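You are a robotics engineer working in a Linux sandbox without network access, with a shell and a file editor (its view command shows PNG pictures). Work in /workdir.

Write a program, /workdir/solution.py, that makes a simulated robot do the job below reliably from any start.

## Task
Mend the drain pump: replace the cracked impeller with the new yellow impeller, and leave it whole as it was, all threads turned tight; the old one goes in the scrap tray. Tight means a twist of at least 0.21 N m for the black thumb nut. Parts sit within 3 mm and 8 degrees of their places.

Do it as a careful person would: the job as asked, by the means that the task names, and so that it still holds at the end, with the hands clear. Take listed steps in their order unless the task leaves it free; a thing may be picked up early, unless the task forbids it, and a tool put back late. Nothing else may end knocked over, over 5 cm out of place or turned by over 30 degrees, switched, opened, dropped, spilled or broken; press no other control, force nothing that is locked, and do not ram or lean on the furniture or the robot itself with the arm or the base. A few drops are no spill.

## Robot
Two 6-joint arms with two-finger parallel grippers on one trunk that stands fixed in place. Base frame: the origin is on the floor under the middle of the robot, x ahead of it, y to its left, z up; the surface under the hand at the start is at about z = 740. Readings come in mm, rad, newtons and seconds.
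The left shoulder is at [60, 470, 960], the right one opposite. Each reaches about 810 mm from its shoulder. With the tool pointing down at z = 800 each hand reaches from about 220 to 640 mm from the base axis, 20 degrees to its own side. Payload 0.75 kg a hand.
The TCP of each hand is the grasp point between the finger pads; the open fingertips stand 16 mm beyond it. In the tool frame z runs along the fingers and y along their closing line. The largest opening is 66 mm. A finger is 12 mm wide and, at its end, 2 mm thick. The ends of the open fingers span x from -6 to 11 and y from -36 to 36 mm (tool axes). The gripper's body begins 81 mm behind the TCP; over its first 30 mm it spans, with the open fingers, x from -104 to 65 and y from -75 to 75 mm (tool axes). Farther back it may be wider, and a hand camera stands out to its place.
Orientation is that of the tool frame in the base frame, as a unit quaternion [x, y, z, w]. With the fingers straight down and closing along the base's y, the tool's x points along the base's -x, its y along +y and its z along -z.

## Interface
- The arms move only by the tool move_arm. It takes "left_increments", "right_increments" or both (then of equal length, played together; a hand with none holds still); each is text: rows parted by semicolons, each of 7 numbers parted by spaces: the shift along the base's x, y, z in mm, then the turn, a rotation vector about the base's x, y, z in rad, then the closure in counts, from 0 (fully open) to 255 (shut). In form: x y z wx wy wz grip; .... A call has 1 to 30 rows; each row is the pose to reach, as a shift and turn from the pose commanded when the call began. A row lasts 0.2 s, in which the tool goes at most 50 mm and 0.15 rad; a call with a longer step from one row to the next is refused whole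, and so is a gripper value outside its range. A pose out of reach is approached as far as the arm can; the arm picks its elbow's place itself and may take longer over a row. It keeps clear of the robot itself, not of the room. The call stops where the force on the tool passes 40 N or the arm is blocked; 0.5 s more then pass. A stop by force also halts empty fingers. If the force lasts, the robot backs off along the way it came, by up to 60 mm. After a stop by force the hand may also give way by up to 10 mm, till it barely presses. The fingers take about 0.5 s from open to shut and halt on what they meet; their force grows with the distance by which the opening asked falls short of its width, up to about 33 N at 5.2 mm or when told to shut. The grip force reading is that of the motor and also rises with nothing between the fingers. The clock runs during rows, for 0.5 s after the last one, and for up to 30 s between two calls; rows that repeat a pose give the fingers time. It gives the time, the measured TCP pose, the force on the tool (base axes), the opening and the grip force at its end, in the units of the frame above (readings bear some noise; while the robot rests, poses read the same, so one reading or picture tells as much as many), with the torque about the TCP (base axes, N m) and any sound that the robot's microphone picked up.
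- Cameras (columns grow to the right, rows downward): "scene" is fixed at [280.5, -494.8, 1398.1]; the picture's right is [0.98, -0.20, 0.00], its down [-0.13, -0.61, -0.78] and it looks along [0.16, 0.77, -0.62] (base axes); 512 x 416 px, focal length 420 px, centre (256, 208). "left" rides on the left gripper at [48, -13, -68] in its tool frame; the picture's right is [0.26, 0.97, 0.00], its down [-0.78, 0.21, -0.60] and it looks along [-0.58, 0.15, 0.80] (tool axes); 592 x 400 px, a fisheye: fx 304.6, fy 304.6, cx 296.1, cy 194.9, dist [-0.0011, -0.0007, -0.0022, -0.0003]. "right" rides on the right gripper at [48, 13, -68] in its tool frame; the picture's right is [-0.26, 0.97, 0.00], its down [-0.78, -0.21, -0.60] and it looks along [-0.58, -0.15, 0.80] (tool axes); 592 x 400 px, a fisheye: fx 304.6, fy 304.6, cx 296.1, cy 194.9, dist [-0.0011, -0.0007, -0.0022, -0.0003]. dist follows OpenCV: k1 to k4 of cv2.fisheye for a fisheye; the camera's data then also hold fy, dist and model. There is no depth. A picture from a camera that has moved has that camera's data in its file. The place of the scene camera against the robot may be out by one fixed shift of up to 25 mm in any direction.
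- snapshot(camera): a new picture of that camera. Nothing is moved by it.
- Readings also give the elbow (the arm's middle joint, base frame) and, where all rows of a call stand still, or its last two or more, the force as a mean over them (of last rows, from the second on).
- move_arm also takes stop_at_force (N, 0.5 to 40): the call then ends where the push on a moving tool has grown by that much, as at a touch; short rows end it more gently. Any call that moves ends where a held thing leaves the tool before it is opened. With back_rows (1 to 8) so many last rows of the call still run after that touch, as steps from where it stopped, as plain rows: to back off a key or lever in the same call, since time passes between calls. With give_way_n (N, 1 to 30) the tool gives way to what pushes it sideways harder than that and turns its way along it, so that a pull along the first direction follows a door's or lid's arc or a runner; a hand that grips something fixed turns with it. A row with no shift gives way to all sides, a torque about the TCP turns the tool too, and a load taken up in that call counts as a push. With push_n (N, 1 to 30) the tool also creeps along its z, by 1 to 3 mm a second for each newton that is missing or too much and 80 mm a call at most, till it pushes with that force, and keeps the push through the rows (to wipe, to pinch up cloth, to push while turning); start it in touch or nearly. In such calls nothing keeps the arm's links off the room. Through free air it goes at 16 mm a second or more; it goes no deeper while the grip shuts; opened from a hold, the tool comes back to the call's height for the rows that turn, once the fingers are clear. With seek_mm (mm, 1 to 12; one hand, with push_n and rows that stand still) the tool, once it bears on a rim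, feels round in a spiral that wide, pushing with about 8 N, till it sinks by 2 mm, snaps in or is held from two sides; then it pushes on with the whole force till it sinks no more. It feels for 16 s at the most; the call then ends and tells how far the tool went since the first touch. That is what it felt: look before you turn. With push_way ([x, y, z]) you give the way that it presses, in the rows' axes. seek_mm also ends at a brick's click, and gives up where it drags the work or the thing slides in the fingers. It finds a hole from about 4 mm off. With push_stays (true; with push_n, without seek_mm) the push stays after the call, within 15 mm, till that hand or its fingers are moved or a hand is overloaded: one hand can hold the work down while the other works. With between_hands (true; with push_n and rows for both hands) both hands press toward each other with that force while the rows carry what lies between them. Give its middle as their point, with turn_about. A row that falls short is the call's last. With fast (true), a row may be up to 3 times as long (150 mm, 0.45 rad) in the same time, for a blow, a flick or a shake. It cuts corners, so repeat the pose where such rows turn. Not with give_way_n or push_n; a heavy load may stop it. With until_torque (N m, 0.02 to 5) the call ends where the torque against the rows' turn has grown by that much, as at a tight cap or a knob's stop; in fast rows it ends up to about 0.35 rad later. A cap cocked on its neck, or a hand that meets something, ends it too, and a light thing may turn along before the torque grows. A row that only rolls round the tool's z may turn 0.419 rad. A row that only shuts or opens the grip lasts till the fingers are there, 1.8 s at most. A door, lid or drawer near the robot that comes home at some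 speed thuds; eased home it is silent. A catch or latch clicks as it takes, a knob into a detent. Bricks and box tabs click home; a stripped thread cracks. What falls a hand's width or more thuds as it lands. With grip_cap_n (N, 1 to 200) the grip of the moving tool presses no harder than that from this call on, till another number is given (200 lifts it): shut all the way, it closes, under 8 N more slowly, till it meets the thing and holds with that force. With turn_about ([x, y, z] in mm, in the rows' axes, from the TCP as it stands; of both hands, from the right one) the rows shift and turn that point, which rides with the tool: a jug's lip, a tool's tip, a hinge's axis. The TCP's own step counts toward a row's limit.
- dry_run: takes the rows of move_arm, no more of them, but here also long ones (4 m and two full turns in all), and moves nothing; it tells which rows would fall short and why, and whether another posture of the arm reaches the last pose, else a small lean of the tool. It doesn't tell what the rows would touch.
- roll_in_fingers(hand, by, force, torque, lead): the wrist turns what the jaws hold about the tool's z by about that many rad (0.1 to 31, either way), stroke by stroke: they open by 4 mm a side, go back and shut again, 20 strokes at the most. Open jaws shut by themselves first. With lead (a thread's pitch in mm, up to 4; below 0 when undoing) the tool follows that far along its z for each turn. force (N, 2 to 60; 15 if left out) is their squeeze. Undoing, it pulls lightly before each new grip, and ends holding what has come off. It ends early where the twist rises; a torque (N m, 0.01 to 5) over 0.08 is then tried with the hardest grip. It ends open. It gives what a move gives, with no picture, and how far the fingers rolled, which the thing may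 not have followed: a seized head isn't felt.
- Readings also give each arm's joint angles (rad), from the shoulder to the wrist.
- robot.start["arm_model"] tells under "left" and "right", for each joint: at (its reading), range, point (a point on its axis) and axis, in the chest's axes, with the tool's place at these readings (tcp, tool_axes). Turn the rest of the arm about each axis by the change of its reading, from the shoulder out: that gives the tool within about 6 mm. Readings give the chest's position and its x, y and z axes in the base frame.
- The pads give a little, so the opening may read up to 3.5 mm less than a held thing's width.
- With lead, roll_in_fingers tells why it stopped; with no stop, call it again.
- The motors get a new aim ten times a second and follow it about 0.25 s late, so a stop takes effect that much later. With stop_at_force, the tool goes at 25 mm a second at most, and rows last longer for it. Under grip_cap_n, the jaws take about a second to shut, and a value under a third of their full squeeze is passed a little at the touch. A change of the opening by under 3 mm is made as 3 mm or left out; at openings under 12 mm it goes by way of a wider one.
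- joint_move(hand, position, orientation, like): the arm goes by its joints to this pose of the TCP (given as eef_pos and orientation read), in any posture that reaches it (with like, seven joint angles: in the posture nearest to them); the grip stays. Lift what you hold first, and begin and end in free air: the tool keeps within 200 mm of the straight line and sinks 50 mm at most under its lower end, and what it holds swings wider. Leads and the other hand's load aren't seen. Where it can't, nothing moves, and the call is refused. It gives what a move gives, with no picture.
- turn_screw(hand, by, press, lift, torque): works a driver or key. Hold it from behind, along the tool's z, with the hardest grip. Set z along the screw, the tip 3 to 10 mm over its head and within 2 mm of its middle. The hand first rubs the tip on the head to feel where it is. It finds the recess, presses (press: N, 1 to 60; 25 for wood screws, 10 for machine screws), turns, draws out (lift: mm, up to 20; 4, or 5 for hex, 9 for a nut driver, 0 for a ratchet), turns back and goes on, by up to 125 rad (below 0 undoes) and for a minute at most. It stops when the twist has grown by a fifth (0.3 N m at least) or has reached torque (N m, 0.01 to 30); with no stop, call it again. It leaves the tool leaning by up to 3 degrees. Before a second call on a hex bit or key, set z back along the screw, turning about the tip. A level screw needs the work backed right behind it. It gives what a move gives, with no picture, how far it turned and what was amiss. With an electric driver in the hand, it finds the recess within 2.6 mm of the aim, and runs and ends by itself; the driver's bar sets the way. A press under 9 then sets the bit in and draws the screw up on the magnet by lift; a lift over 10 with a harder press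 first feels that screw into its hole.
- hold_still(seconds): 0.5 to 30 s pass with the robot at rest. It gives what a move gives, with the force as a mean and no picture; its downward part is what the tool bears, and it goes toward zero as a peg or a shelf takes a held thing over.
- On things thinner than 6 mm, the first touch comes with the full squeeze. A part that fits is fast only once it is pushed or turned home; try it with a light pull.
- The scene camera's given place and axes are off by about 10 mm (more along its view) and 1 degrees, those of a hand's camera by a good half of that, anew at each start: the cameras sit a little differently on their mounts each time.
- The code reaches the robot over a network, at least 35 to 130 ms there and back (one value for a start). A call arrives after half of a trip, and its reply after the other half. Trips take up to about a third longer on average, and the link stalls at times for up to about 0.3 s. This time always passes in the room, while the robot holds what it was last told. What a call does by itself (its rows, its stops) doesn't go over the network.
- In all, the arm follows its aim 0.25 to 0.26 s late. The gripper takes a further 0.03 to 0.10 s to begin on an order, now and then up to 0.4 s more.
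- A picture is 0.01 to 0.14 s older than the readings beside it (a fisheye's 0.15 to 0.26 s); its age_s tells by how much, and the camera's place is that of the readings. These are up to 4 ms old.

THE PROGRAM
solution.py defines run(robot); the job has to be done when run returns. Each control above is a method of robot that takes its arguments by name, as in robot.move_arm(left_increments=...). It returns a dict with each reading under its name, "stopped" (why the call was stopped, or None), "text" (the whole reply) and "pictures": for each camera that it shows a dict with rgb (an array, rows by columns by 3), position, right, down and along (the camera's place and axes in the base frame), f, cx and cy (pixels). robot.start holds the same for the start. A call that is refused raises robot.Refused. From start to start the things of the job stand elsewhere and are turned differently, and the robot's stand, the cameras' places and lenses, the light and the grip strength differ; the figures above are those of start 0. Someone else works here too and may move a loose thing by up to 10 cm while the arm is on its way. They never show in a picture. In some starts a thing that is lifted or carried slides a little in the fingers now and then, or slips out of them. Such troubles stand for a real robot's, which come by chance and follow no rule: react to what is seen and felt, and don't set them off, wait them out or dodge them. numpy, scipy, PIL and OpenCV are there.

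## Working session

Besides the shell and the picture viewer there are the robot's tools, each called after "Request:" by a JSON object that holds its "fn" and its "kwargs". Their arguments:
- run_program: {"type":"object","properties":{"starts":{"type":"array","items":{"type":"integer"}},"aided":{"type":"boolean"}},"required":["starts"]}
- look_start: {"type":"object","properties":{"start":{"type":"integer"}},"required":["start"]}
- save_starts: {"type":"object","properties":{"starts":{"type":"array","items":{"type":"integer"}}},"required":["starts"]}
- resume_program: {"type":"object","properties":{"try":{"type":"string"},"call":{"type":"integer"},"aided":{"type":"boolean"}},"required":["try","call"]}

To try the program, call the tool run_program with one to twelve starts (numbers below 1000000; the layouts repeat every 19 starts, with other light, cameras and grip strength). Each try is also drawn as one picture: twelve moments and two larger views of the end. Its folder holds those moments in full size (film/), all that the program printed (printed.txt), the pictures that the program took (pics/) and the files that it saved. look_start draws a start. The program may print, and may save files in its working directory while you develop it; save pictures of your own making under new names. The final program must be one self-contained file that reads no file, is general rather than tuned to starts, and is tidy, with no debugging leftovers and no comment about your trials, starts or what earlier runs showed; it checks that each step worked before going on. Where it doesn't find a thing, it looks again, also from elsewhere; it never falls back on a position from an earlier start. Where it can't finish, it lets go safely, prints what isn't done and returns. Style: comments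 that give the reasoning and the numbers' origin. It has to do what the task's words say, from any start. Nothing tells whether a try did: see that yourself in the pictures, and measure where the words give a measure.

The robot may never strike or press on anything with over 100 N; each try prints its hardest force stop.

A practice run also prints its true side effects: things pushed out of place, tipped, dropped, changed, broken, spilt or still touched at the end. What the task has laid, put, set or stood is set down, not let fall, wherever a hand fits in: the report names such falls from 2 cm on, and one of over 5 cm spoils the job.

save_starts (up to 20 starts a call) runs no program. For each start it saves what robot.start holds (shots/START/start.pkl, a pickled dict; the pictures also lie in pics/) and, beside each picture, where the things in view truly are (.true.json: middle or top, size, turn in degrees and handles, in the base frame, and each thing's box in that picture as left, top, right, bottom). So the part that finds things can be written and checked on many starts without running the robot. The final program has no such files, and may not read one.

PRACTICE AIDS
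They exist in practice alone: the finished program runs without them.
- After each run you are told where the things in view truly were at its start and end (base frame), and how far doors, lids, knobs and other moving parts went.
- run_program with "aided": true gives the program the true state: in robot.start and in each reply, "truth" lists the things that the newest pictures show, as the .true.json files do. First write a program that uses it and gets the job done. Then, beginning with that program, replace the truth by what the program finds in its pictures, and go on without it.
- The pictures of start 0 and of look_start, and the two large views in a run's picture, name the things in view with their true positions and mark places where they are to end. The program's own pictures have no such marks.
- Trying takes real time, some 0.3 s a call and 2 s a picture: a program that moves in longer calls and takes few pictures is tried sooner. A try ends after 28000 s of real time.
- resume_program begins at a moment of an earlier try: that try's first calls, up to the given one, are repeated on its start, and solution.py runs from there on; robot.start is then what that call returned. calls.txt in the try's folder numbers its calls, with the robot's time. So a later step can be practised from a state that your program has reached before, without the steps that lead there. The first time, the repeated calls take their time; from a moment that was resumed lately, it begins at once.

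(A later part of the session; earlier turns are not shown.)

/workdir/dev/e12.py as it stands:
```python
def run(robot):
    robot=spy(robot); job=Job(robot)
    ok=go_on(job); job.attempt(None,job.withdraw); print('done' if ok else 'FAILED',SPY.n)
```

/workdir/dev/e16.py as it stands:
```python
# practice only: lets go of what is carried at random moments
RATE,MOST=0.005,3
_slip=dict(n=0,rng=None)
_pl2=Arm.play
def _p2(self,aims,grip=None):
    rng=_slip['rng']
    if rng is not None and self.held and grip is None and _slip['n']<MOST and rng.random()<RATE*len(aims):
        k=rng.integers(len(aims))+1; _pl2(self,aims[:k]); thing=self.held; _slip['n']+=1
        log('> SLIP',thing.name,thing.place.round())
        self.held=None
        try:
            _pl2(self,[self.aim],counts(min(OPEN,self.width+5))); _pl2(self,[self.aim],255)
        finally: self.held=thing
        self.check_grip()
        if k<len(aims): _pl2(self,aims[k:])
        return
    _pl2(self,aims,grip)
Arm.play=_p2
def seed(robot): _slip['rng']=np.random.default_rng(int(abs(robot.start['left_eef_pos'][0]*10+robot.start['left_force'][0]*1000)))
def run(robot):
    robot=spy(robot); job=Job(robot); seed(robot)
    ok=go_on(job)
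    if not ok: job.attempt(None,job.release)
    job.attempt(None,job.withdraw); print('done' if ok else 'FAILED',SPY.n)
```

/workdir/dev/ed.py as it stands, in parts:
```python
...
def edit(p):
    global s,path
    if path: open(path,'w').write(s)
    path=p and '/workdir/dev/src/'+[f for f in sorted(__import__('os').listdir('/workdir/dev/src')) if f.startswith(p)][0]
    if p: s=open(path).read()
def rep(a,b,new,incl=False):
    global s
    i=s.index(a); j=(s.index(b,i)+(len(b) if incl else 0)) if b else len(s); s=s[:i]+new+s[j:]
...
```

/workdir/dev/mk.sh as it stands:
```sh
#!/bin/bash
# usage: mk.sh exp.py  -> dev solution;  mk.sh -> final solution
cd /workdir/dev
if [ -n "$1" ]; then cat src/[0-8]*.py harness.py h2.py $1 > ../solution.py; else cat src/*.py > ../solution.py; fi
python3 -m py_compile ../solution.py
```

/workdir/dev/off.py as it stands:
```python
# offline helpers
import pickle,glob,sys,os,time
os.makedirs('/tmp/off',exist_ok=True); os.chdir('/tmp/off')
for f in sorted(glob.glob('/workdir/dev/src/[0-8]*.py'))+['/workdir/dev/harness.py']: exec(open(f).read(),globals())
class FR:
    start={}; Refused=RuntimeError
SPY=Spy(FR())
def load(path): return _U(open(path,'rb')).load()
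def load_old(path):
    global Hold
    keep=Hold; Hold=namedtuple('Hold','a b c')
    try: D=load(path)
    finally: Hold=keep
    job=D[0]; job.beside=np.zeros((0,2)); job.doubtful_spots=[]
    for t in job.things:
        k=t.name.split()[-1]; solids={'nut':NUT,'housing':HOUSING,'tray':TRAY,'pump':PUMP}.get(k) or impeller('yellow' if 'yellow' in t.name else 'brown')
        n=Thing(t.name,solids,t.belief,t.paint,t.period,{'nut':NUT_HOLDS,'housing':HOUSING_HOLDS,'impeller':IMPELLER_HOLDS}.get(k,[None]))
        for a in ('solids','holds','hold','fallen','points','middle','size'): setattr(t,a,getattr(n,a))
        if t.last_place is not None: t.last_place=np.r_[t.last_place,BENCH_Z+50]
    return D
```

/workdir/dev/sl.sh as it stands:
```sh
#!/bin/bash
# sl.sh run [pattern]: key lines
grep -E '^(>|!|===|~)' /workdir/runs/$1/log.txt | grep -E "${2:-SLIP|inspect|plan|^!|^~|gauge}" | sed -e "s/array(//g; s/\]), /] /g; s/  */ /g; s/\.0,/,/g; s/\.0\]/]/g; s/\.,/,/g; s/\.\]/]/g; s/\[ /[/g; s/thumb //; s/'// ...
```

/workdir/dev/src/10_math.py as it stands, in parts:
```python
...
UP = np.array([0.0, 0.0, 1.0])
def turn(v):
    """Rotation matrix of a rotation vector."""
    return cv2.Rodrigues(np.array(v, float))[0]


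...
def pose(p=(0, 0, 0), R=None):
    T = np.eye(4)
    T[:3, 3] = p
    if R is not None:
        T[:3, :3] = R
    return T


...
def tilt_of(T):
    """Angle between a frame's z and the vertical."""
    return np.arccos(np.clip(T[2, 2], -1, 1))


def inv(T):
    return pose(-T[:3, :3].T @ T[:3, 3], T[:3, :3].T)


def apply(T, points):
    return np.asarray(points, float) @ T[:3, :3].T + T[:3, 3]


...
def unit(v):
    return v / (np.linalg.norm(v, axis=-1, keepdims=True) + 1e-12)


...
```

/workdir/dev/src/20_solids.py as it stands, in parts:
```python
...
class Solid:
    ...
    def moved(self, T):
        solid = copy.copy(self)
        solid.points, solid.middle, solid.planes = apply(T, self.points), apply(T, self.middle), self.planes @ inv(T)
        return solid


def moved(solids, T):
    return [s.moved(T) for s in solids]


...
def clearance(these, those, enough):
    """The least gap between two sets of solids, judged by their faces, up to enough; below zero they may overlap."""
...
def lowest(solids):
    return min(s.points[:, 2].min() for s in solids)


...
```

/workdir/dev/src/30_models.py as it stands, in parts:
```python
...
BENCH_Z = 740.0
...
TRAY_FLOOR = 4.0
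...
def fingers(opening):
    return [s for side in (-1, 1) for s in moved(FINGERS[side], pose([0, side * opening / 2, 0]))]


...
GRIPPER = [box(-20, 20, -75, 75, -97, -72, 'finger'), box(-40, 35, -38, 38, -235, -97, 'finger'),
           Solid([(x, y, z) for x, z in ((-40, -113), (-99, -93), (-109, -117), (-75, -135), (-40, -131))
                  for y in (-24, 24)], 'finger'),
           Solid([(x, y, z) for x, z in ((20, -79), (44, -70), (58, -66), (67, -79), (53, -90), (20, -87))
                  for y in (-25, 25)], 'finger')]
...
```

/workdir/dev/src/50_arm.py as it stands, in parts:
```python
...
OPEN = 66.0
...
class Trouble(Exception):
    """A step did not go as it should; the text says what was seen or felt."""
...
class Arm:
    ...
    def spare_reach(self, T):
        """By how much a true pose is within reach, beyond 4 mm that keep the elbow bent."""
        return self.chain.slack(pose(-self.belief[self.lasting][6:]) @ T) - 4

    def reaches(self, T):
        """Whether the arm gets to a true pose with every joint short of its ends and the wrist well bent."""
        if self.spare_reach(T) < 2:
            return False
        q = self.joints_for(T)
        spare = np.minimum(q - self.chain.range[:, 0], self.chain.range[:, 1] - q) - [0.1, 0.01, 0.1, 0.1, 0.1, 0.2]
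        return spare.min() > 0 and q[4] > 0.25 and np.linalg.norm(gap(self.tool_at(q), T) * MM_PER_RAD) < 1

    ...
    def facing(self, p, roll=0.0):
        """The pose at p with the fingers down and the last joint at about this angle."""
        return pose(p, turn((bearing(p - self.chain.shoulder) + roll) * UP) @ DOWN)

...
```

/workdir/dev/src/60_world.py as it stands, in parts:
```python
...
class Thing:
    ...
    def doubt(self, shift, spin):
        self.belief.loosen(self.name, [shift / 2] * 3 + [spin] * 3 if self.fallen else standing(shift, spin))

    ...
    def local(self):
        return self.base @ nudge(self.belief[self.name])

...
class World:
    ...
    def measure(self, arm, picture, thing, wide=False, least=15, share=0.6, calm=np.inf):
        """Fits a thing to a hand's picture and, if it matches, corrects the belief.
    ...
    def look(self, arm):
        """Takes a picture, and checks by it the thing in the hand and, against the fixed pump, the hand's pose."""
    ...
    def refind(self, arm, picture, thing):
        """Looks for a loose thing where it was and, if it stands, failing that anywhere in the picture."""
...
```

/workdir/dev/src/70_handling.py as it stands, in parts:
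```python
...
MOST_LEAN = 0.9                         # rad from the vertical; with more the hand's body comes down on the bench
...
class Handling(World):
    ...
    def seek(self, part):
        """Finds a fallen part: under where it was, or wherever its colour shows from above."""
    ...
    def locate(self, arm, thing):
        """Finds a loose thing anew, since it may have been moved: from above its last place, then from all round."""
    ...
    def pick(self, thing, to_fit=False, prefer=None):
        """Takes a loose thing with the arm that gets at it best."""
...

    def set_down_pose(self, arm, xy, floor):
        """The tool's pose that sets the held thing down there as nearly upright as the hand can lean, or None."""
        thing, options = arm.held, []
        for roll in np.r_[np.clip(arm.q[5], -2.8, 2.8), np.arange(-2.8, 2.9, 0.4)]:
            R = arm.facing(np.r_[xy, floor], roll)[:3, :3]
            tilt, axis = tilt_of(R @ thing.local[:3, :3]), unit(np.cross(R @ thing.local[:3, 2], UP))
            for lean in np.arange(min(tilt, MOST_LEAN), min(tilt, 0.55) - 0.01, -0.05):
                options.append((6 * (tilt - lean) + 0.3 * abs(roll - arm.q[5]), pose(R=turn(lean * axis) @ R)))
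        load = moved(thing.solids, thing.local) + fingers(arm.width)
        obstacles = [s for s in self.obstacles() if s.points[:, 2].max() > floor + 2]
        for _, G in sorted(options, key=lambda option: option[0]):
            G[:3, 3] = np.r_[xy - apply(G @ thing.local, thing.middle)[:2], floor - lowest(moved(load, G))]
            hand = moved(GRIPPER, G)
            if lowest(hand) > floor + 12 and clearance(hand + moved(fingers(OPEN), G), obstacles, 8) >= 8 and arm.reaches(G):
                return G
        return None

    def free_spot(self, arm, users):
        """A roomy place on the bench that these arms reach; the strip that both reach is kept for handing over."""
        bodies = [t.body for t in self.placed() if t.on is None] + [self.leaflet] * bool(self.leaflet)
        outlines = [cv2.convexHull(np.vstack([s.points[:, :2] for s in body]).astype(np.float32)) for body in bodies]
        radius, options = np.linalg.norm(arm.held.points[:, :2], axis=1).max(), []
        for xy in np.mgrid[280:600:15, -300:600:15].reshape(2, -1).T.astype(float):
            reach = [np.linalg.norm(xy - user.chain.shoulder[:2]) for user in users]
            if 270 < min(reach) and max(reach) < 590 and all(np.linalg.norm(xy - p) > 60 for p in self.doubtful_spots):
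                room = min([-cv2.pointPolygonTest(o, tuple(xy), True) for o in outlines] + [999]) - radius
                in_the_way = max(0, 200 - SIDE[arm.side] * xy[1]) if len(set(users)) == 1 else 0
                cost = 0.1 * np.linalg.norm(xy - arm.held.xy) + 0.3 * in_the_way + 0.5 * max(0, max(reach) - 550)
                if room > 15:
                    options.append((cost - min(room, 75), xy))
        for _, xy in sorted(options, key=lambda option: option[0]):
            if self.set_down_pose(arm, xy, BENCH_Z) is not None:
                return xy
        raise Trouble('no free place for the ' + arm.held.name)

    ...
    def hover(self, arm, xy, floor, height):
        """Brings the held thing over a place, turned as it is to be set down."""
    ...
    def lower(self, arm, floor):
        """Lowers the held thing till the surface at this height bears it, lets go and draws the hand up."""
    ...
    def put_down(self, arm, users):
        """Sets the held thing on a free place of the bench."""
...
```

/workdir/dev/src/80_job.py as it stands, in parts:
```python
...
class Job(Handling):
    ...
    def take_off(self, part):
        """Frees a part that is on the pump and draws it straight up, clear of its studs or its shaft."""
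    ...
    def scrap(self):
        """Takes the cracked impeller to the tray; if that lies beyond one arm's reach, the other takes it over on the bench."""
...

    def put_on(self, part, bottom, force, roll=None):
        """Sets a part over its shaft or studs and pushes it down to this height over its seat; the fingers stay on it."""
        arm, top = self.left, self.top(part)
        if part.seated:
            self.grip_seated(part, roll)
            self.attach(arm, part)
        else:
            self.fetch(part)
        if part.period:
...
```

```bash
cd /workdir/dev && cat src/40_vision.py; cat harness.py; ls ../runs | tail; ./sl.sh 034_start6 '.' 200 | tail -30; ./sl.sh 034_start39 '.' 200 | tail -22
```

```text
# ----------------------------------------------------------------------------- measuring in pictures

UNSEEN = 0.7                            # mismatch of a hidden point: between a right colour's and a wrong one's


class Picture:
    def __init__(self, data):
        self.f = np.array([data['f'], data.get('fy', data['f'])])
        self.centre = np.array([data['cx'], data['cy']])
        self.dist = data.get('dist')
        self.given = pose(data['position'], squared_up(np.column_stack([data['right'], data['down'], data['along']])))
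        self.colours = data['rgb'].astype(np.float32) @ CHANNELS.T
        self.size = np.array(self.colours.shape[1::-1])
        # The blue bench fills much of every picture: its brightness stands for the exposure.
        y = self.colours[..., 0]
        bench = (self.colours[..., 1] < -0.04 * y) & (y > 70) & (y < 225)
        self.bench = np.median(self.colours[bench], axis=0) if bench.sum() > 500 else np.array(PAINT['bench'])

    def bend(self, angle):
        k, a2 = self.dist, angle * angle
        return 1 + a2 * (k[0] + a2 * (k[1] + a2 * (k[2] + a2 * k[3])))

    def project(self, P):
        """Pixels of points given in the camera's frame."""
        if self.dist is None:
            return self.centre + self.f * P[..., :2] / np.maximum(P[..., 2:], 1.0)
        r = np.hypot(P[..., 0], P[..., 1]) + 1e-12
        angle = np.minimum(np.arctan2(r, P[..., 2]), 1.6)       # the lens formula holds no farther out
        return self.centre + self.f * P[..., :2] * (angle * self.bend(angle) / r)[..., None]

    def rays(self, uv):
        xy = (np.asarray(uv, float) - self.centre) / self.f
        if self.dist is None:
            return unit(np.concatenate([xy, np.ones_like(xy[..., :1])], -1))
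        d = np.linalg.norm(xy, axis=-1, keepdims=True) + 1e-12
        angle = d / self.bend(d / self.bend(d))
        return np.concatenate([xy / d * np.sin(angle), np.cos(angle)], -1)

    def inside(self, uv, margin):
        ok = ((uv > margin) & (uv < self.size - 1 - margin)).all(-1)
        if self.dist is not None:                               # a fisheye's corners are black
            ok &= np.linalg.norm(uv - self.centre, axis=-1) < 305 - margin
        return ok

    def covered(self, solids, counted=lambda solid: True):
        """Mask of the pixels that show one of the counted solids, or nothing at all, with 4 px to spare."""
        grid = np.stack(np.meshgrid(np.arange(2, self.size[0], 4), np.arange(2, self.size[1], 4)), -1)
        flat = grid.reshape(-1, 2)
        mask = np.array([*map(counted, solids), False])[cast(solids, self.rays(flat))[1]] | ~self.inside(flat, 0)
        mask = cv2.dilate(mask.reshape(grid.shape[:2]).astype(np.uint8), np.ones((3, 3), np.uint8))
        return cv2.resize(mask, self.size.tolist(), interpolation=cv2.INTER_NEAREST) > 0

    def painted(self, paint):
        """Mask of the pixels that are nearer to this paint than to any other of the scene's main ones."""
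        def hue(c, level):
            y = c[..., :1]
            return np.concatenate([c[..., 1:] * [1, 2] / (y + 25), 0.4 * np.log((y + 10) / (level + 10))], -1)

        names = ['bench', 'black', 'white', 'yellow', 'red', 'wood', 'orange']
        marks = hue(np.array([PAINT[name] for name in names]), PAINT['bench'][0])
        marks[0] = hue(self.bench, self.bench[0])
        seen = hue(cv2.GaussianBlur(self.colours, (0, 0), 1), self.bench[0])
        return (seen @ marks.T - (marks ** 2).sum(1) / 2).argmax(-1) == names.index(paint)


def sample(image, uv):
    out = cv2.remap(image, uv.astype(np.float32), None, cv2.INTER_LINEAR, borderMode=cv2.BORDER_REPLICATE)
    return out.reshape(uv.shape[:-1] + (-1,))


def tones(colours, bench):
    """Warmth and lightness against the bench's colour, each clipped so that shading counts little."""
    y = colours[..., 0]
    warmth, blue = colours[..., 1] / (y + 25), max(0.08, -bench[1] / (bench[0] + 25))
    warmth = np.where(warmth < 0, warmth * 0.25 / blue, warmth)     # some cameras show the bench nearly grey
    return np.stack([np.clip((warmth - 0.1) / 0.3, -1, 1),
                     np.clip(np.log((y + 10) / (bench[0] + 10)) / 0.7, -1, 0.6)], -1).astype(np.float32)


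class View:
    """A body in one picture. place(x) gives its pose in the camera's frame for the unknowns x.

    The other solids, given in the camera's frame, may hide it or lie behind it; what the
    blind ones cover is not looked at.
    """

    def __init__(self, picture, body, place, others=(), blind=()):
        self.picture, self.body, self.place = picture, body, place
        self.others, self.blind, self.blurred = list(others), list(blind), []

    def outline(self, x):
        """Every 4 px along the body's visible outline: point, pixel, outward normal and step in colour."""
        pic, T = self.picture, self.place(x)
        body, rows = moved(self.body, T), [np.zeros((0, 10))]
        for k, solid in enumerate(body):
            front = solid.planes[:, 3] > 0
            edges = solid.edges[front[solid.edges[:, 2]] != front[solid.edges[:, 3]]]
            if not solid.traced or not len(edges):
                continue
            a, b = solid.points[edges[:, 0]], solid.points[edges[:, 1]]
            length = np.linalg.norm(pic.project(a) - pic.project(b), axis=1).clip(1e-6, 800)
            ends = np.cumsum(length)
            at = np.arange(2, ends[-1], 4)
            i = np.searchsorted(ends, at)
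            t = ((ends[i] - at) / length[i])[:, None]
            out = unit(np.cross(a[i], b[i]))
            out *= -np.sign(out @ solid.middle)[:, None]
            rows.append(np.column_stack([a[i] * t + b[i] * (1 - t), unit(b[i] - a[i]), out, np.full(len(i), k)]))
        rows = np.vstack(rows)
        P, along, out, own = rows[:, :3], rows[:, 3:6], rows[:, 6:9], rows[:, 9]
        uv = pic.project(P)
        normal = unit(pic.project(P + 0.1 * along) - uv)[:, ::-1] * [1, -1]
        normal *= np.sign(((pic.project(P + 0.1 * out) - uv) * normal).sum(1))[:, None]
        # An edge is of use where nothing hides it and each side keeps its colour for 2 px.
        solids = body + self.others + self.blind
        depth, which = cast(solids, pic.rays(np.vstack([uv + d * normal for d in (-2, -0.7, 0.7, 2.5)])))
        depth, which = depth.reshape(4, -1), which.reshape(4, -1)
        colour = paints(solids)[which]
        step = colour[1] - colour[2]
        ok = (which[1] == own) & (colour[0] == colour[1]).all(1) & (colour[2] == colour[3]).all(1)
        ok &= (np.linalg.norm(step, axis=1) > 35) & (depth[2] > np.linalg.norm(P, axis=1) - 3) & pic.inside(uv, 5)
        return apply(inv(T), P[ok]), uv[ok], normal[ok], step[ok]

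    def edges(self, x, reach):
        """The outline's points with the pixels where the picture has that step, and how clear it is (0 to 1)."""
        P, uv, normal, step = self.outline(x)
        if not len(P):
            return P, uv, normal, np.zeros(0)
        s = np.arange(-reach - 1, reach + 1.01, 0.5)
        line, along = uv[:, None] + s[:, None] * normal[:, None], normal[:, None, ::-1] * [1, -1]
        profile = sum(sample(self.picture.colours, line + d * along) for d in (-1, 0, 1)) / 3
        weight = step * [0.5, 1, 1]                             # shadows change brightness more than hue
        value = np.einsum('nsc,nc->ns', profile, weight / (weight * step).sum(1, keepdims=True))
        drop, s = value[:, :-4] - value[:, 4:], s[2:-2]
        peak = (drop[:, 1:-1] >= drop[:, :-2]) & (drop[:, 1:-1] > drop[:, 2:])
        i = np.where(peak, drop[:, 1:-1] * (1 - 0.5 * (s[1:-1] / reach) ** 2), -1).argmax(1) + 1
        n = np.arange(len(i))
        a, b, c = drop[n, i - 1], drop[n, i], drop[n, i + 1]
        found = peak[n, i - 1] & (b > 0.1)
        shift = np.where(found, s[i] + 0.25 * (a - c) / np.minimum(a - 2 * b + c, -1e-6), 0)
        return P, uv + shift[:, None] * normal, normal, np.where(found, np.minimum(b / 0.3, 1), 0)

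    def patch(self, x, count, rim=12):
        """Points on the body and on a rim around it, with the tones expected there."""
        pic, T = self.picture, self.place(x)
        body = moved(self.body, T)
        uv = pic.project(np.vstack([s.points for s in body]))
        rim = min(rim, 0.2 * np.ptp(uv, axis=0).max())
        low, high = np.maximum(uv.min(0) - rim, 0), np.minimum(uv.max(0) + rim, pic.size)
        if (high - low).min() < 6:
            return None
        d = np.sqrt(np.prod(high - low) / count)
        grid = np.stack(np.meshgrid(np.arange(low[0], high[0], d), np.arange(low[1], high[1], d)), -1)
        rays, solids = pic.rays(grid.reshape(-1, 2)), body + self.others
        depth, which = cast(solids, rays)
        own = (which >= 0) & (which < len(body))
        if own.sum() < 10:
            return None
        kernel = np.ones((2 * int(np.ceil(rim / d)) + 1,) * 2, np.uint8)
        keep = cv2.dilate(own.reshape(grid.shape[:2]).astype(np.uint8), kernel).ravel() > 0
        P = rays * np.where(own, depth, np.median(depth[own]))[:, None]
        return apply(inv(T), P[keep]), tones(paints(solids)[which[keep]], PAINT['bench'])

    def mismatch(self, patch, trials, blur):
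        """How badly a patch fits the picture, blurred by 1 to 4 px, for each trial of the unknowns."""
        pic = self.picture
        if patch is None:
            return np.full(len(trials), UNSEEN)
        if not self.blurred:
            seen = np.dstack([tones(pic.colours, pic.bench), pic.covered(self.blind).astype(np.float32)])
            self.blurred = [cv2.GaussianBlur(seen, (0, 0), k) for k in (1, 2, 3, 4)]
        uv = pic.project(np.stack([apply(self.place(x), patch[0]) for x in trials]))
        got = sample(self.blurred[blur - 1], uv)
        unseen = np.maximum(got[..., 2], ~pic.inside(uv, 0))
        return ((1 - unseen) * np.minimum(((got[..., :2] - patch[1]) ** 2).sum(-1), 2) + UNSEEN * unseen).mean(1)


def search(views, x, root, rounds=7, count=200, points=700):
    """Coarse match of coloured areas by the cross-entropy method; root is a square root of x's covariance."""
    # However many unknowns there are, a pose has six directions: search along those only.
    place = views[0].place
    effect = np.column_stack([gap(place(x + d / 100), place(x)) * [1, 1, 1, 50, 50, 50] for d in root.T])
    basis = root @ np.linalg.svd(effect, full_matrices=False)[2].T
    rng, mean, cov = np.random.default_rng(0), np.zeros(basis.shape[1]), np.eye(basis.shape[1])
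    for k in range(rounds):
        if k % 2 == 0:
            patches = [view.patch(x + basis @ mean, points) for view in views]
        z = rng.multivariate_normal(mean, cov, count * (3 if k == 0 else 1))
        z[0] = mean
        cost = np.mean([view.mismatch(patch, x + z @ basis.T, max(1, 4 - k)) for view, patch in zip(views, patches)], 0)
        cost += 0.002 * (z ** 2).sum(1)
        best = z[np.argsort(cost)[:16]]
        mean = best[:5].mean(0)
        cov = (best - mean).T @ (best - mean) / len(best) + 0.1 * cov
    return x + basis @ mean, cost.min()


class Fit:
    """Moves the unknowns from start till the views' outlines lie on the pictures' edges.

    mean and root give what was known before. The result is x with its covariance, the
    number of outline points that matched within a pixel, and their share of all.
    """

    def __init__(self, views, start, mean, root, reaches):
        z, eye = np.linalg.solve(root, start - mean), np.eye(len(mean))
        for reach in reaches:
            found = [(view, *view.edges(mean + root @ z, reach)) for view in views]

            def misses(z):
                return np.concatenate([((view.picture.project(apply(view.place(mean + root @ z), P)) - uv) * n).sum(1)
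                                       for view, P, uv, n, _ in found])

            clear, miss = np.concatenate([f[-1] for f in found]), misses(z)
            J = np.column_stack([(misses(z + d / 1000) - miss) * 1000 for d in eye])
            step = 0 * z
            for scale in reach / np.array([2, 3, 4, 5]):        # outliers count less and less
                w = clear / (1 + ((miss + J @ step) / max(scale, 0.5)) ** 2) / max(1.0, reach / 2) ** 2
                information = J.T @ (J * w[:, None]) + eye
                step = -np.linalg.solve(information, J.T @ (w * miss) + z)
            z = z + step
        # Close up, the shapes' own error of some 0.3 mm shows, as at the lobes of a nut.
        blur = np.concatenate([0.3 * view.picture.f[0] / np.linalg.norm(apply(view.place(mean + root @ z), P), axis=1)
                               for view, P, *_ in found])
        matched = (clear > 0) & (np.abs(miss + J @ step) < np.hypot(1, blur))
        self.x, self.cov = mean + root @ z, root @ np.linalg.inv(information) @ root.T
        self.count, self.share = matched.sum(), matched.sum() / max(1, len(matched))
        self.surprise = np.linalg.norm(z)


class Belief:
    """One Gaussian over named groups of unknowns, so that a picture of one thing corrects the others too."""

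    def __init__(self):
        self.mean, self.cov, self.slots = np.zeros(0), np.zeros((0, 0)), {}

    def __getitem__(self, name):
        return self.mean[self.slots[name]]

    def forget(self, name, sigma, keep=0.0):
        """Lets a group fall back toward zero with this spread; keep is the part that stays."""
        if name not in self.slots:
            self.slots[name] = len(self.mean) + np.arange(len(sigma))
            self.mean, self.cov = np.pad(self.mean, (0, len(sigma))), np.pad(self.cov, (0, len(sigma)))
        i = self.slots[name]
        self.mean[i] *= keep
        self.cov[i] *= keep
        self.cov[:, i] *= keep
        self.cov[i, i] += (1 - keep ** 2) * np.square(sigma)

    def loosen(self, name, sigma):
        self.cov[self.slots[name], self.slots[name]] += np.square(sigma)

    def part(self, names):
        """Numbers, mean and square root of the covariance of these groups."""
        i = np.concatenate([self.slots[name] for name in names])
        return i, self.mean[i], np.linalg.cholesky(self.cov[np.ix_(i, i)])

    def absorb(self, i, fit):
        before = self.cov[np.ix_(i, i)]
        gain = np.linalg.solve(before, self.cov[i]).T
        self.mean += gain @ (fit.x - self.mean[i])
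        self.cov += gain @ (fit.cov - before) @ gain.T
        self.cov = (self.cov + self.cov.T) / 2


# development only: logs calls, saves overlays and checkpoints
import pickle, os, sys, time
np.set_printoptions(precision=2, suppress=True, linewidth=200)
_LOG=open('log.txt','w')
def log(*a): print(*a,file=_LOG,flush=True)
class Spy:
    def __init__(s,robot,n=0): s._r=robot; s.start=robot.start; s.Refused=robot.Refused; s.n=n; s.truth=robot.start.get('truth'); s.clock=0
    def __getattr__(s,name):
        f=getattr(s._r,name)
        def call(**kw):
            s.n+=1; r=f(**kw)
            s.clock=r.get('clock',s.clock)
            if r.get('truth'): s.truth=r['truth']
            if name=='snapshot':
                s.last=r['pictures'][kw['camera']]; return r
            if name=='hold_still': return r
            extra=[l for l in r['text'].split('\n') if not l.startswith(('left_','right_','chest','clock','left joints allow','right joints allow','truth'))]
            side=kw.get('hand') or ('right' if 'right_increments' in kw else 'left')
            o={k:v for k,v in kw.items() if 'increments' not in k}
            if name!='dry_run': log(f"  #{s.n} {s.clock:.1f} {name} {side[0]} {o or ''} p{r[side+'_eef_pos']} w{r[side+'_gripper_width']} g{r[side+'_grasp_force']} F{r[side+'_force']} T{r[side+'_torque']}",r['stopped'] or '',extra or '')
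            return r
        return call
_Pinit=Picture.__init__
def _pi(self,data): _Pinit(self,data); self.data=data; self.n=SPY.n if 'SPY' in globals() else 0
Picture.__init__=_pi
_Finit=Fit.__init__
_cnt=[0]
def overlay(view,x,sc=2):
    pic=view.picture; im=cv2.resize(((pic.data['rgb']/255)**0.75*255).astype(np.uint8),None,fx=sc,fy=sc,interpolation=cv2.INTER_CUBIC)
    P,uv,n,w=view.edges(x,2); q=pic.project(apply(view.place(x),P)); r=((q-uv)*n).sum(1)
    for a,b,c in zip(q,w,r): cv2.circle(im,tuple(np.round(((a+.5)*sc-.5)*8).astype(int)),8,(255,0,0) if b==0 else (0,255,0) if abs(c)<1 else (255,0,255),-1,cv2.LINE_AA,3)
    return im[:,:,::-1]
def _fi(self,views,start,mean,root,reaches,*a,**k):
    _Finit(self,views,start,mean,root,reaches,*a,**k); _cnt[0]+=1
    os.makedirs('fit',exist_ok=True); name='fit/%04d_%03d'%(views[-1].picture.n,_cnt[0])
    if os.environ.get('NOFIT')!='1':
        cv2.imwrite(name+'.jpg',overlay(views[-1],self.x),[1,88])
    self.name=name; self.T=views[-1].place(self.x)
    log(f'    {name} share {self.share:.2f} n {self.count} surprise {self.surprise:.1f}')
Fit.__init__=_fi
_meas=World.measure
def _m(self,arm,picture,thing,*a,**k):
    before=inv(arm.tool)@thing.pose
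    fit=_meas(self,arm,picture,thing,*a,**k)
    after=inv(arm.tool)@thing.pose
    if fit is not None and not hasattr(fit,'logged'):
        fit.logged=1; g=gap(after,before)
        log('    meas',thing.name,'change',g[:3],np.degrees(g[3:]),'at',thing.pose[:3,3],np.degrees(rotvec(thing.pose)),*(['in hand',after[:3,3],np.degrees(rotvec(after[:3,:3]@DOWN))] if thing.on is arm else []))
        os.makedirs('obs',exist_ok=True)
        pickle.dump(dict(pic=picture.data,thing=thing.name,eye=arm.eye,width=arm.width,q=arm.q,tool=arm.tool,held=arm.held and arm.held.name,
            poses={t.name:inv(arm.tool@arm.eye)@t.pose for t in self.placed()},seated=[t.name for t in self.things if t.seated]),open('obs/'+fit.name[4:]+'.pkl','wb'))
    elif fit is None: log('    meas',thing.name,'FAILED')
    return fit
World.measure=_m
class _P(pickle.Pickler):
    def persistent_id(s,o):
        if isinstance(o,Spy): return 'robot'
        if isinstance(o,type) and globals().get(o.__name__) is o and o.__module__==Spy.__module__: return 'cls:'+o.__name__
class _U(pickle.Unpickler):
    def persistent_load(s,p): return SPY if p=='robot' else globals()[p[4:]]
    def find_class(s,m,n):
        return globals()[n] if n in globals() and isinstance(globals()[n],type) else super().find_class(m,n)
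def checkpoint(w,tag):
    log(f'== checkpoint {tag} call {SPY.n} t {SPY.clock}')
    try:
        with open(f'ck_{tag}.pkl','wb') as f: _P(f).dump((SPY.n,w))
    except Exception as e: log('checkpoint failed',e)
def restore(path):
    n,w=_U(open(path,'rb')).load(); SPY.n=n; return w
def spy(robot):
    global SPY
    SPY=Spy(robot); return SPY
def say(arm,tag,T=None):
    g=gap(arm.tool,T if T is not None else pose(R=DOWN)); log(tag,'tool' if T is None else 'miss',g[:3],np.degrees(g[3:]),'bias',arm.bias*1000)
031_start28
031_start29
031_start31
031_start34
032_start2
033_start2
034_start29
034_start38
034_start39
034_start6
> #255 (0) refind right scrap tray -> True ([585.6,-169.3,740. ] 91,[(scrap tra,[594,-168,755],-88,0)])
> #257 (0) take_off cracked impeller -> 
> #258 (1) travel right -> 
> #260 (2) look right -> (cracked impeller,local,[0.8,-0. ,32.9] [-0,0,-90] rel,[36.4,-362.8,40.8] [(yellow im,[405,190,754],-60,0),(cracked i,[574,-167,876],-149,4)])
> #260 (0) refind right scrap tray -> True ([585.4,-168.9,740.1] 91,[(scrap tra,[594,-168,755],-88,0)])
> #262 (0) take_off cracked impeller -> 
> #263 (1) travel right -> 
> #265 (2) look right -> (cracked impeller,local,[0.8,-0. ,32.9] [-0,0,-90] rel,[34.3,-363.5,36.8] [(yellow im,[405,190,754],-60,0),(cracked i,[572,-167,872],-149,3)])
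> #265 (0) refind right scrap tray -> True ([585.7,-169.1,740. ] 91,[(scrap tra,[594,-168,755],-88,0)])
> #267 (0) take_off cracked impeller -> 
> #268 (1) travel right -> 
> #270 (2) look right -> (cracked impeller,local,[0.9,-0. ,32.9] [-0,0,-90] rel,[38.2,-362.3,45.7] [(yellow im,[405,190,754],-60,0),(cracked i,[576,-166,880],-149,5)])
> #270 (0) refind right scrap tray -> True ([585.4,-168.9,740.1] 91,[(scrap tra,[594,-168,755],-88,0)])
> #272 (0) take_off cracked impeller -> 
> #273 (1) travel right -> 
> #275 (2) look right -> (cracked impeller,local,[0.8,-0. ,32.9] [-0,0,-90] rel,[35.2,-364. ,37.1] [(yellow im,[405,190,754],-60,0),(cracked i,[573,-168,872],-149,3)])
> #275 (0) refind right scrap tray -> True ([585.7,-169.2,740.1] 91,[(scrap tra,[594,-168,755],-88,0)])
> #277 (0) take_off cracked impeller -> 
> #278 (1) travel right -> 
> #280 (2) look right -> (cracked impeller,local,[0.9,-0. ,32.8] [-0,0,-90] rel,[39.3,-361.5,46. ] [(yellow im,[405,190,754],-60,0),(cracked i,[577,-166,880],-149,5)])
> #280 (0) refind right scrap tray -> True ([585.6,-168.9,740.2] 91,[(scrap tra,[594,-168,755],-88,0)])
> #282 (0) take_off cracked impeller -> 
> #283 (1) travel right -> 
> #285 (2) look right -> (cracked impeller,local,[0.9,-0. ,32.8] [-0,0,-90] rel,[37.3,-362.4,42.3] [(yellow im,[405,190,754],-60,0),(cracked i,[575,-166,877],-149,4)])
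> #285 (0) refind right scrap tray -> True ([585.4,-169.2,740.2] 91,[(scrap tra,[594,-168,755],-88,0)])
> #288 (1) travel right -> 
> #290 (2) look right -> (cracked impeller,local,[0.8,-0. ,32.9] [-0,0,-90] rel,[-98.8,-406.8,-37.2] [(yellow im,[405,190,754],-60,0),(cracked i,[441,-206,797],-147,0)])
> #294 (2) slide -15.8 7.0 -> False ([-1.49,-1.49,8.11] [429.8,-208.7,773.9]))
> #297 (6) lower right 740.0 -> 
> #297 (10) put_down right -> 
> #268 (0) refind right scrap tray -> True ([468.8,-35.3,739.7] 12,[(scrap tra,[470,-30,755],-167,0)])
> #270 (0) take_off cracked impeller -> 
> #271 (1) travel right -> 
> #273 (2) look right -> (cracked impeller,local,[1.1,0.1,32.6] [0,-0,90] rel,[-93.9,-234.4,40.3] [(yellow im,[352,189,754],-167,0),(cracked i,[450,-33,876],-125,1)])
> #273 (0) refind right scrap tray -> True ([469.1,-35.2,739.7] 12,[(scrap tra,[470,-30,755],-167,0)])
> #275 (0) take_off cracked impeller -> 
> #276 (1) travel right -> 
> #278 (2) look right -> (cracked impeller,local,[1.1,0.1,32.6] [0,-0,89] rel,[-92.8,-233.4,40.6] [(yellow im,[352,189,754],-167,0),(cracked i,[451,-32,876],-125,0)])
> #278 (0) refind right scrap tray -> True ([468.8,-35.3,739.7] 12,[(scrap tra,[470,-30,755],-167,0)])
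> #280 (0) take_off cracked impeller -> 
> #281 (1) travel right -> 
> #283 (2) look right -> (cracked impeller,local,[1.1,0.1,32.6] [0,-0,89] rel,[-93. ,-233.8,42. ] [(yellow im,[352,189,754],-167,0),(cracked i,[450,-32,878],-125,1)])
> #283 (0) refind right scrap tray -> True ([469. ,-35.2,739.6] 12,[(scrap tra,[470,-30,755],-167,0)])
> #285 (0) take_off cracked impeller -> 
> #286 (1) travel right -> 
> #288 (2) look right -> (cracked impeller,local,[1.1,0.1,32.6] [0,-0,89] rel,[-90.6,-231.6,46.6] [(yellow im,[352,189,754],-167,0),(cracked i,[453,-30,882],-125,1)])
> #288 (0) refind right scrap tray -> True ([469. ,-35.3,739.7] 12,[(scrap tra,[470,-30,755],-167,0)])
> #291 (1) travel right -> 
> #293 (2) look right -> (cracked impeller,local,[1.1,0.1,32.6] [0,-0,89] rel,[-92.5,-405.3,-36.8] [(yellow im,[352,189,754],-167,0),(cracked i,[449,-204,798],-138,1)])
> #298 (3) slide -15.9 7.0 -> False ([-4.08,-2.37,7.34] [446.6,-209.6,772.8]))
> #301 (7) lower right 740.0 -> 
> #301 (11) put_down right -> 
```

```bash
cd /workdir/dev && ls ../runs/034_start6/finds | tail -3; cat > t17.py <<'EOF'
exec(open('/workdir/dev/off.py').read())
for run in ('034_start6','034_start39'):
    f=sorted(glob.glob(f'/workdir/runs/{run}/finds/*tray*'))[-1]
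    job,arm,data,thing,truth=load(f)
    xy=job.tray.xy; floor=BENCH_Z+TRAY_FLOOR; thing=arm.held
    load_=moved(thing.solids, thing.local) + fingers(arm.width)
    obstacles = [s for s in job.obstacles() if s.points[:, 2].max() > floor + 2]
    for roll in (-2.4,-1.2,0,1.2):
        G=arm.facing(np.r_[xy, floor], roll)
        G[:3, 3] = np.r_[xy - apply(G @ thing.local, thing.middle)[:2], floor - lowest(moved(load_, pose(R=G[:3,:3])))]
        hand=moved(GRIPPER,G)
        print(run,roll,G[:3,3].round(),lowest(hand),clearance(hand,obstacles,30),clearance(moved(fingers(OPEN),G),obstacles,30),arm.reaches(G),arm.spare_reach(G))
EOF
python3 t17.py; grep -n "def lower" -B3 -A25 /tmp/src_v1/70*; grep -n "def scrap" -A32 /tmp/src_v1/80*
```

```text
0275_scrap_tray.pkl
0280_scrap_tray.pkl
0285_scrap_tray.pkl
034_start6 -2.4 [ -0.  -1. 777.] 842.9209456161846 30 30 True 112.54639303327394
034_start6 -1.2 [  1.  -0. 777.] 842.9209456161846 30 30 True 112.35077384963279
034_start6 0 [  1.   0. 777.] 842.9209456161846 30 30 True 111.4449322739743
034_start6 1.2 [ -0.   1. 777.] 842.9209456161846 30 30 True 110.98450320737436
034_start39 -2.4 [ -0.  -1. 777.] 842.6430422711055 30 30 False 120.95605932985677
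034_start39 -1.2 [  1.  -1. 777.] 842.6430422711055 30 30 True 120.52640260698092
034_start39 0 [  1.   1. 777.] 842.6430422711055 30 30 True 119.310560868798
034_start39 1.2 [ -0.   1. 777.] 842.6430422711055 30 30 True 118.85912640326762
201-        seen = self.unexplained(arm, picture)[v, u]
202-        return seen.sum() > 30 and picture.painted('bench')[v, u][seen].mean() > 0.93
203-
204:    def lower(self, arm, floor):
205-        """Lowers the held thing till the surface at this height bears it, lets go and draws the hand up."""
206-        thing = arm.held
207-
208-        def height():
209-            return apply(thing.pose, thing.points)[:, 2].min() - floor
210-
211-        arm.go(raised(arm.tool, 7 - height()), PAD, step=8)
212-        if arm.slide(-height() - 10, TOUCH, PAD, chunk=4) or height() > 7:
213-            raise Trouble('the %s does not come to rest where the surface should be' % thing.name)
214-        arm.relax()
215-        place = upright([*thing.xy, floor], yaw_of(thing.pose))
216-        arm.held = None
217-        thing.put(None, place, standing(2, 0.05))
218-        arm.jaws(thing.hold.opening + 4)
219-        arm.go(raised(arm.tool, 40), PAD, step=12)
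220-
221-    def put_down(self, arm, users):
222-        """Stands the held thing on a free place of the bench."""
223-        for _ in range(6):
224-            xy = self.free_spot(arm, users)
225-            self.travel(arm, self.carried_to(arm, xy, BENCH_Z + 45))
226-            if self.is_bare(arm, self.look(arm), xy):
227-                break
228-            self.taken_spots.append(xy)
229-        else:
104:    def scrap(self):
105-        """Takes the cracked impeller to the tray; if that lies beyond one arm's reach, the other takes it over on the bench."""
106-        old, tray = self.old, self.tray
107-        if old.seated:
108-            self.take_off(old, SHAFT_TOP - IMPELLER_Z)
109-        for _ in range(4):
110-            xy = tray.xy if tray.known else tray.last_place
111-            if old.on not in self.arms:
112-                self.pick(old, prefer=self.nearest_arm(xy))
113-            arm = old.on
114-            if arm is self.nearest_arm(xy) or np.linalg.norm(xy - arm.chain.shoulder[:2]) < 635:
115-                self.locate(arm, tray)
116-                if np.linalg.norm(tray.xy - xy) < 30:
117-                    break
118-            else:
119-                self.put_down(arm, self.arms)
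120-        else:
121-            raise Trouble('no hand gets the cracked impeller to the tray')
122-        self.travel(arm, self.carried_to(arm, tray.xy, BENCH_Z + 55))
123-        self.belief.loosen(tray.name, standing(3, 0.03))
124-        if not self.measure(arm, self.look(arm), tray, least=30, calm=5):
125-            raise Trouble('the tray is no longer under the hand')
126-        arm.go(self.carried_to(arm, tray.xy, BENCH_Z + 35), PAD)
127-        self.lower(arm, BENCH_Z + TRAY_FLOOR)
128-        old.put(tray, inv(tray.pose) @ old.pose, standing(3, 0.1))
129-
130-    def squarely_held(self, part):
131-        """Whether the part sits in the left hand as a push straight down needs it."""
132-        if part.on is not self.left:
133-            return False
134-        local = part.local @ pose(R=DOWN)
135-        pads = apply(inv(part.local), PAD)
136-        square = not part.period or abs(wrap(yaw_of(local), part.period)) < 0.25
```

```bash
cd /workdir/dev && sed -i 's/G=arm.facing(np.r_\[xy, floor\], roll)/G=pose(R=arm.facing(np.r_[xy, floor], roll)[:3,:3])/' t17.py && python3 t17.py
```

```text
034_start6 -2.4 [ 585. -170.  777.] 842.9209456161846 30 -7.693543941134237 False -23.78264729100522
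034_start6 -1.2 [ 586. -169.  777.] 842.9209456161846 30 -0.43189232817690026 False -24.67812866389454
034_start6 0 [ 586. -168.  777.] 842.9209456161846 30 0.3640785412752905 False -25.178743270290056
034_start6 1.2 [ 585. -168.  777.] 842.9209456161846 30 4.871705216728799 False -24.647062698147124
034_start39 -2.4 [469. -36. 777.] 842.6430422711055 30 10.538492853886567 False -4.070098653435821
034_start39 -1.2 [470. -36. 777.] 842.6430422711055 30 -7.205535011214323 False -5.217359515441331
034_start39 0 [470. -34. 777.] 842.6430422711055 30 -7.365452611579229 False -6.002558616900615
034_start39 1.2 [469. -34. 777.] 842.6430422711055 30 8.996081302996572 False -5.426294424476055
```

```bash
cd /workdir/dev && cat ed.py && python3 - <<'EOF'
exec(open('ed.py').read())
edit('70')
rep('''    def set_down_pose(self''','''    def free_spot(self''','''    def set_down_pose(self, arm, xy, floor):
        """The tool's pose that sets the held thing down there as nearly upright as the hand can lean and reach, or None."""
        thing, p, options = arm.held, np.r_[xy, floor], []
        reaching = [(extra, turn(extra * unit(np.cross(p - arm.chain.shoulder, UP)))) for extra in np.arange(0, 0.7, 0.04)]
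        for roll in np.r_[np.clip(arm.q[5], -2.8, 2.8), np.arange(-2.8, 2.9, 0.4)]:
            R = arm.facing(p, roll)[:3, :3]
            tilt, axis = tilt_of(R @ thing.local[:3, :3]), unit(np.cross(R @ thing.local[:3, 2], UP))
            for lean in np.arange(min(tilt, MOST_LEAN), min(tilt, 0.55) - 0.01, -0.05):
                options += [(6 * (tilt - lean + extra) + 0.3 * abs(roll - arm.q[5]), pose(R=out @ turn(lean * axis) @ R))
                            for extra, out in reaching]
        load = np.vstack([apply(thing.local, thing.points)] + [s.points for s in fingers(arm.width)])
        obstacles = [s for s in self.obstacles() if s.points[:, 2].max() > floor + 2]
        for _, G in sorted(options, key=lambda option: option[0]):
            G[:3, 3] = p - np.r_[apply(G @ thing.local, thing.middle)[:2], apply(G, load)[:, 2].min()]
            if arm.spare_reach(G) > 2:
                hand, tips = moved(GRIPPER, G), moved(fingers(thing.hold.opening + 4), G)
                if lowest(hand) > floor + 12 and clearance(hand + tips, obstacles, 8) >= 8 and arm.reaches(G):
                    return G
        return None

''')
edit('80')
rep('''    def scrap(self)''','''    def put_on(self''','''    def scrap(self):
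        """Takes the cracked impeller to the tray; if that lies beyond one arm's reach, the other takes it over on the bench."""
        old, tray = self.old, self.tray
        self.take_off(old)
        for _ in range(6):
            xy = tray.xy
            if old.on not in self.arms:
                if old.known and tray.known and (np.abs(apply(inv(tray.pose), old.place)) < [55, 45, 30]).all():
                    return
                self.pick(old, prefer=min(self.arms, key=lambda arm: np.linalg.norm(arm.chain.shoulder[:2] - xy)))
            arm = old.on
            reach = {a: np.linalg.norm(a.chain.shoulder[:2] - xy) for a in self.arms}
            if reach[arm] > max(635, min(reach.values())):
                self.put_down(arm, self.arms)
                continue
            self.locate(arm, tray)
            if np.linalg.norm(tray.xy - xy) < 30:
                self.hover(arm, tray.xy, BENCH_Z + TRAY_FLOOR, 50)
                tray.doubt(3, 0.03)
                if self.measure(arm, self.look(arm), tray, least=30, calm=5):
                    self.hover(arm, tray.xy, BENCH_Z + TRAY_FLOOR, 30)
                    self.lower(arm, BENCH_Z + TRAY_FLOOR)
                    if not self.refind(arm, self.look(arm), old):
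                        self.seek(old)
        raise Trouble('no hand gets the cracked impeller to the tray')

''')
EOF
cat e16.py | tail -8; ./mk.sh e12.py
```

```text
path=None
def edit(p):
    global s,path
    if path: open(path,'w').write(s)
    path=p and '/workdir/dev/src/'+[f for f in sorted(__import__('os').listdir('/workdir/dev/src')) if f.startswith(p)][0]
    if p: s=open(path).read()
def rep(a,b,new,incl=False):
    global s
    i=s.index(a); j=(s.index(b,i)+(len(b) if incl else 0)) if b else len(s); s=s[:i]+new+s[j:]
def sub(a,b):
    global s
    assert a in s,a; s=s.replace(a,b)
import atexit; atexit.register(lambda: edit(None))
    _pl2(self,aims,grip)
Arm.play=_p2
def seed(robot): _slip['rng']=np.random.default_rng(int(abs(robot.start['left_eef_pos'][0]*10+robot.start['left_force'][0]*1000)))
def run(robot):
    robot=spy(robot); job=Job(robot); seed(robot)
    ok=go_on(job)
    if not ok: job.attempt(None,job.release)
    job.attempt(None,job.withdraw); print('done' if ok else 'FAILED',SPY.n)
```

Request:
{"fn": "run_program", "kwargs": {"starts": [6,39,33,13], "aided": true}}

```text
start 6: the program ran to its end; ended at 857 s after 600 calls; force stops 0; side effects: none; picture: runs/035_start6/film.png
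truly, at the start (base frame, mm): yellow impeller middle [405.0, 190.0, 754.0], turned -60.0 degrees; pump housing middle [556.0, 200.0, 846.0], turned -90.0 degrees; black thumb nut middle [528.0, 254.0, 856.0], turned -90.0 degrees; black thumb nut middle [528.0, 146.0, 856.0], turned -90.0 degrees; drain scrap top [594.0, -168.0, 744.0], turned -88.0 degrees; scrap tray middle [594.0, -168.0, 755.0], turned -88.0 degrees
truly, at the end (base frame, mm): pump housing middle [556.0, 200.0, 846.0], turned -90.0 degrees; black thumb nut middle [528.0, 254.0, 856.0], turned -172.0 degrees; black thumb nut middle [528.0, 146.0, 856.0], turned -52.0 degrees; cracked impeller middle [592.0, -168.0, 758.0], turned -171.0 degrees; drain scrap top [595.0, -167.0, 744.0], turned -88.0 degrees; scrap tray middle [595.0, -167.0, 755.0], turned -88.0 degrees
Trouble: the pump housing slipped out of the fingers
Trouble: the second thumb nut has slid in the fingers
done 600

start 39: the program ran to its end; ended at 813 s after 556 calls; force stops 0; side effects: none; picture: runs/035_start39/film.png
truly, at the start (base frame, mm): yellow impeller middle [352.0, 189.0, 754.0], turned -167.0 degrees; pump housing middle [556.0, 200.0, 846.0], turned -90.0 degrees; black thumb nut middle [528.0, 254.0, 856.0], turned -90.0 degrees; black thumb nut middle [528.0, 146.0, 856.0], turned -90.0 degrees; drain scrap top [470.0, -30.0, 744.0], turned -167.0 degrees; scrap tray middle [470.0, -30.0, 755.0], turned -167.0 degrees
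truly, at the end (base frame, mm): pump housing middle [556.0, 200.0, 846.0], turned -90.0 degrees; black thumb nut middle [528.0, 254.0, 856.0], turned -175.0 degrees; black thumb nut middle [528.0, 146.0, 856.0], turned 179.0 degrees; cracked impeller middle [473.0, -26.0, 758.0], turned -109.0 degrees; drain scrap top [470.0, -30.0, 744.0], turned -167.0 degrees; scrap tray middle [470.0, -30.0, 755.0], turned -167.0 degrees
Trouble: the pump housing slipped out of the fingers
Trouble: stopped in row 1 (left hand): the held thing left the tool; the commanded pose is now the measured one
done 556

start 33: the program ran to its end; ended at 833 s after 582 calls; force stops 0; side effects: none; picture: runs/035_start33/film.png
truly, at the start (base frame, mm): yellow impeller middle [379.0, 22.0, 754.0], turned 25.0 degrees; pump housing middle [506.0, 150.0, 846.0], turned -90.0 degrees; black thumb nut middle [478.0, 204.0, 856.0], turned -90.0 degrees; black thumb nut middle [478.0, 96.0, 856.0], turned -90.0 degrees; drain scrap top [548.0, -97.0, 744.0], turned -37.0 degrees; scrap tray middle [548.0, -97.0, 755.0], turned -37.0 degrees
truly, at the end (base frame, mm): pump housing middle [506.0, 150.0, 846.0], turned -90.0 degrees; black thumb nut middle [478.0, 204.0, 856.0], turned -113.0 degrees; black thumb nut middle [478.0, 96.0, 856.0], turned 116.0 degrees; cracked impeller middle [546.0, -98.0, 758.0], turned -142.0 degrees; drain scrap top [548.0, -96.0, 744.0], turned -37.0 degrees; scrap tray middle [548.0, -96.0, 755.0], turned -37.0 degrees
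done 582

start 13: the program ran to its end; ended at 736 s after 502 calls; force stops 0; side effects: none; picture: runs/035_start13/film.png
truly, at the start (base frame, mm): yellow impeller middle [391.0, 279.0, 754.0], turned -39.0 degrees; pump housing middle [556.0, 250.0, 846.0], turned -90.0 degrees; black thumb nut middle [528.0, 304.0, 856.0], turned -90.0 degrees; black thumb nut middle [528.0, 196.0, 856.0], turned -90.0 degrees; drain scrap top [416.0, 13.0, 744.0], turned -159.0 degrees; front panel middle [490.0, -820.0, 773.0], turned 0.0 degrees
truly, at the end (base frame, mm): pump housing middle [557.0, 250.0, 846.0], turned -90.0 degrees; black thumb nut middle [528.0, 196.0, 856.0], turned -172.0 degrees; cracked impeller middle [416.0, 8.0, 758.0], turned -148.0 degrees; drain scrap top [416.0, 13.0, 744.0], turned -159.0 degrees
done 502
```

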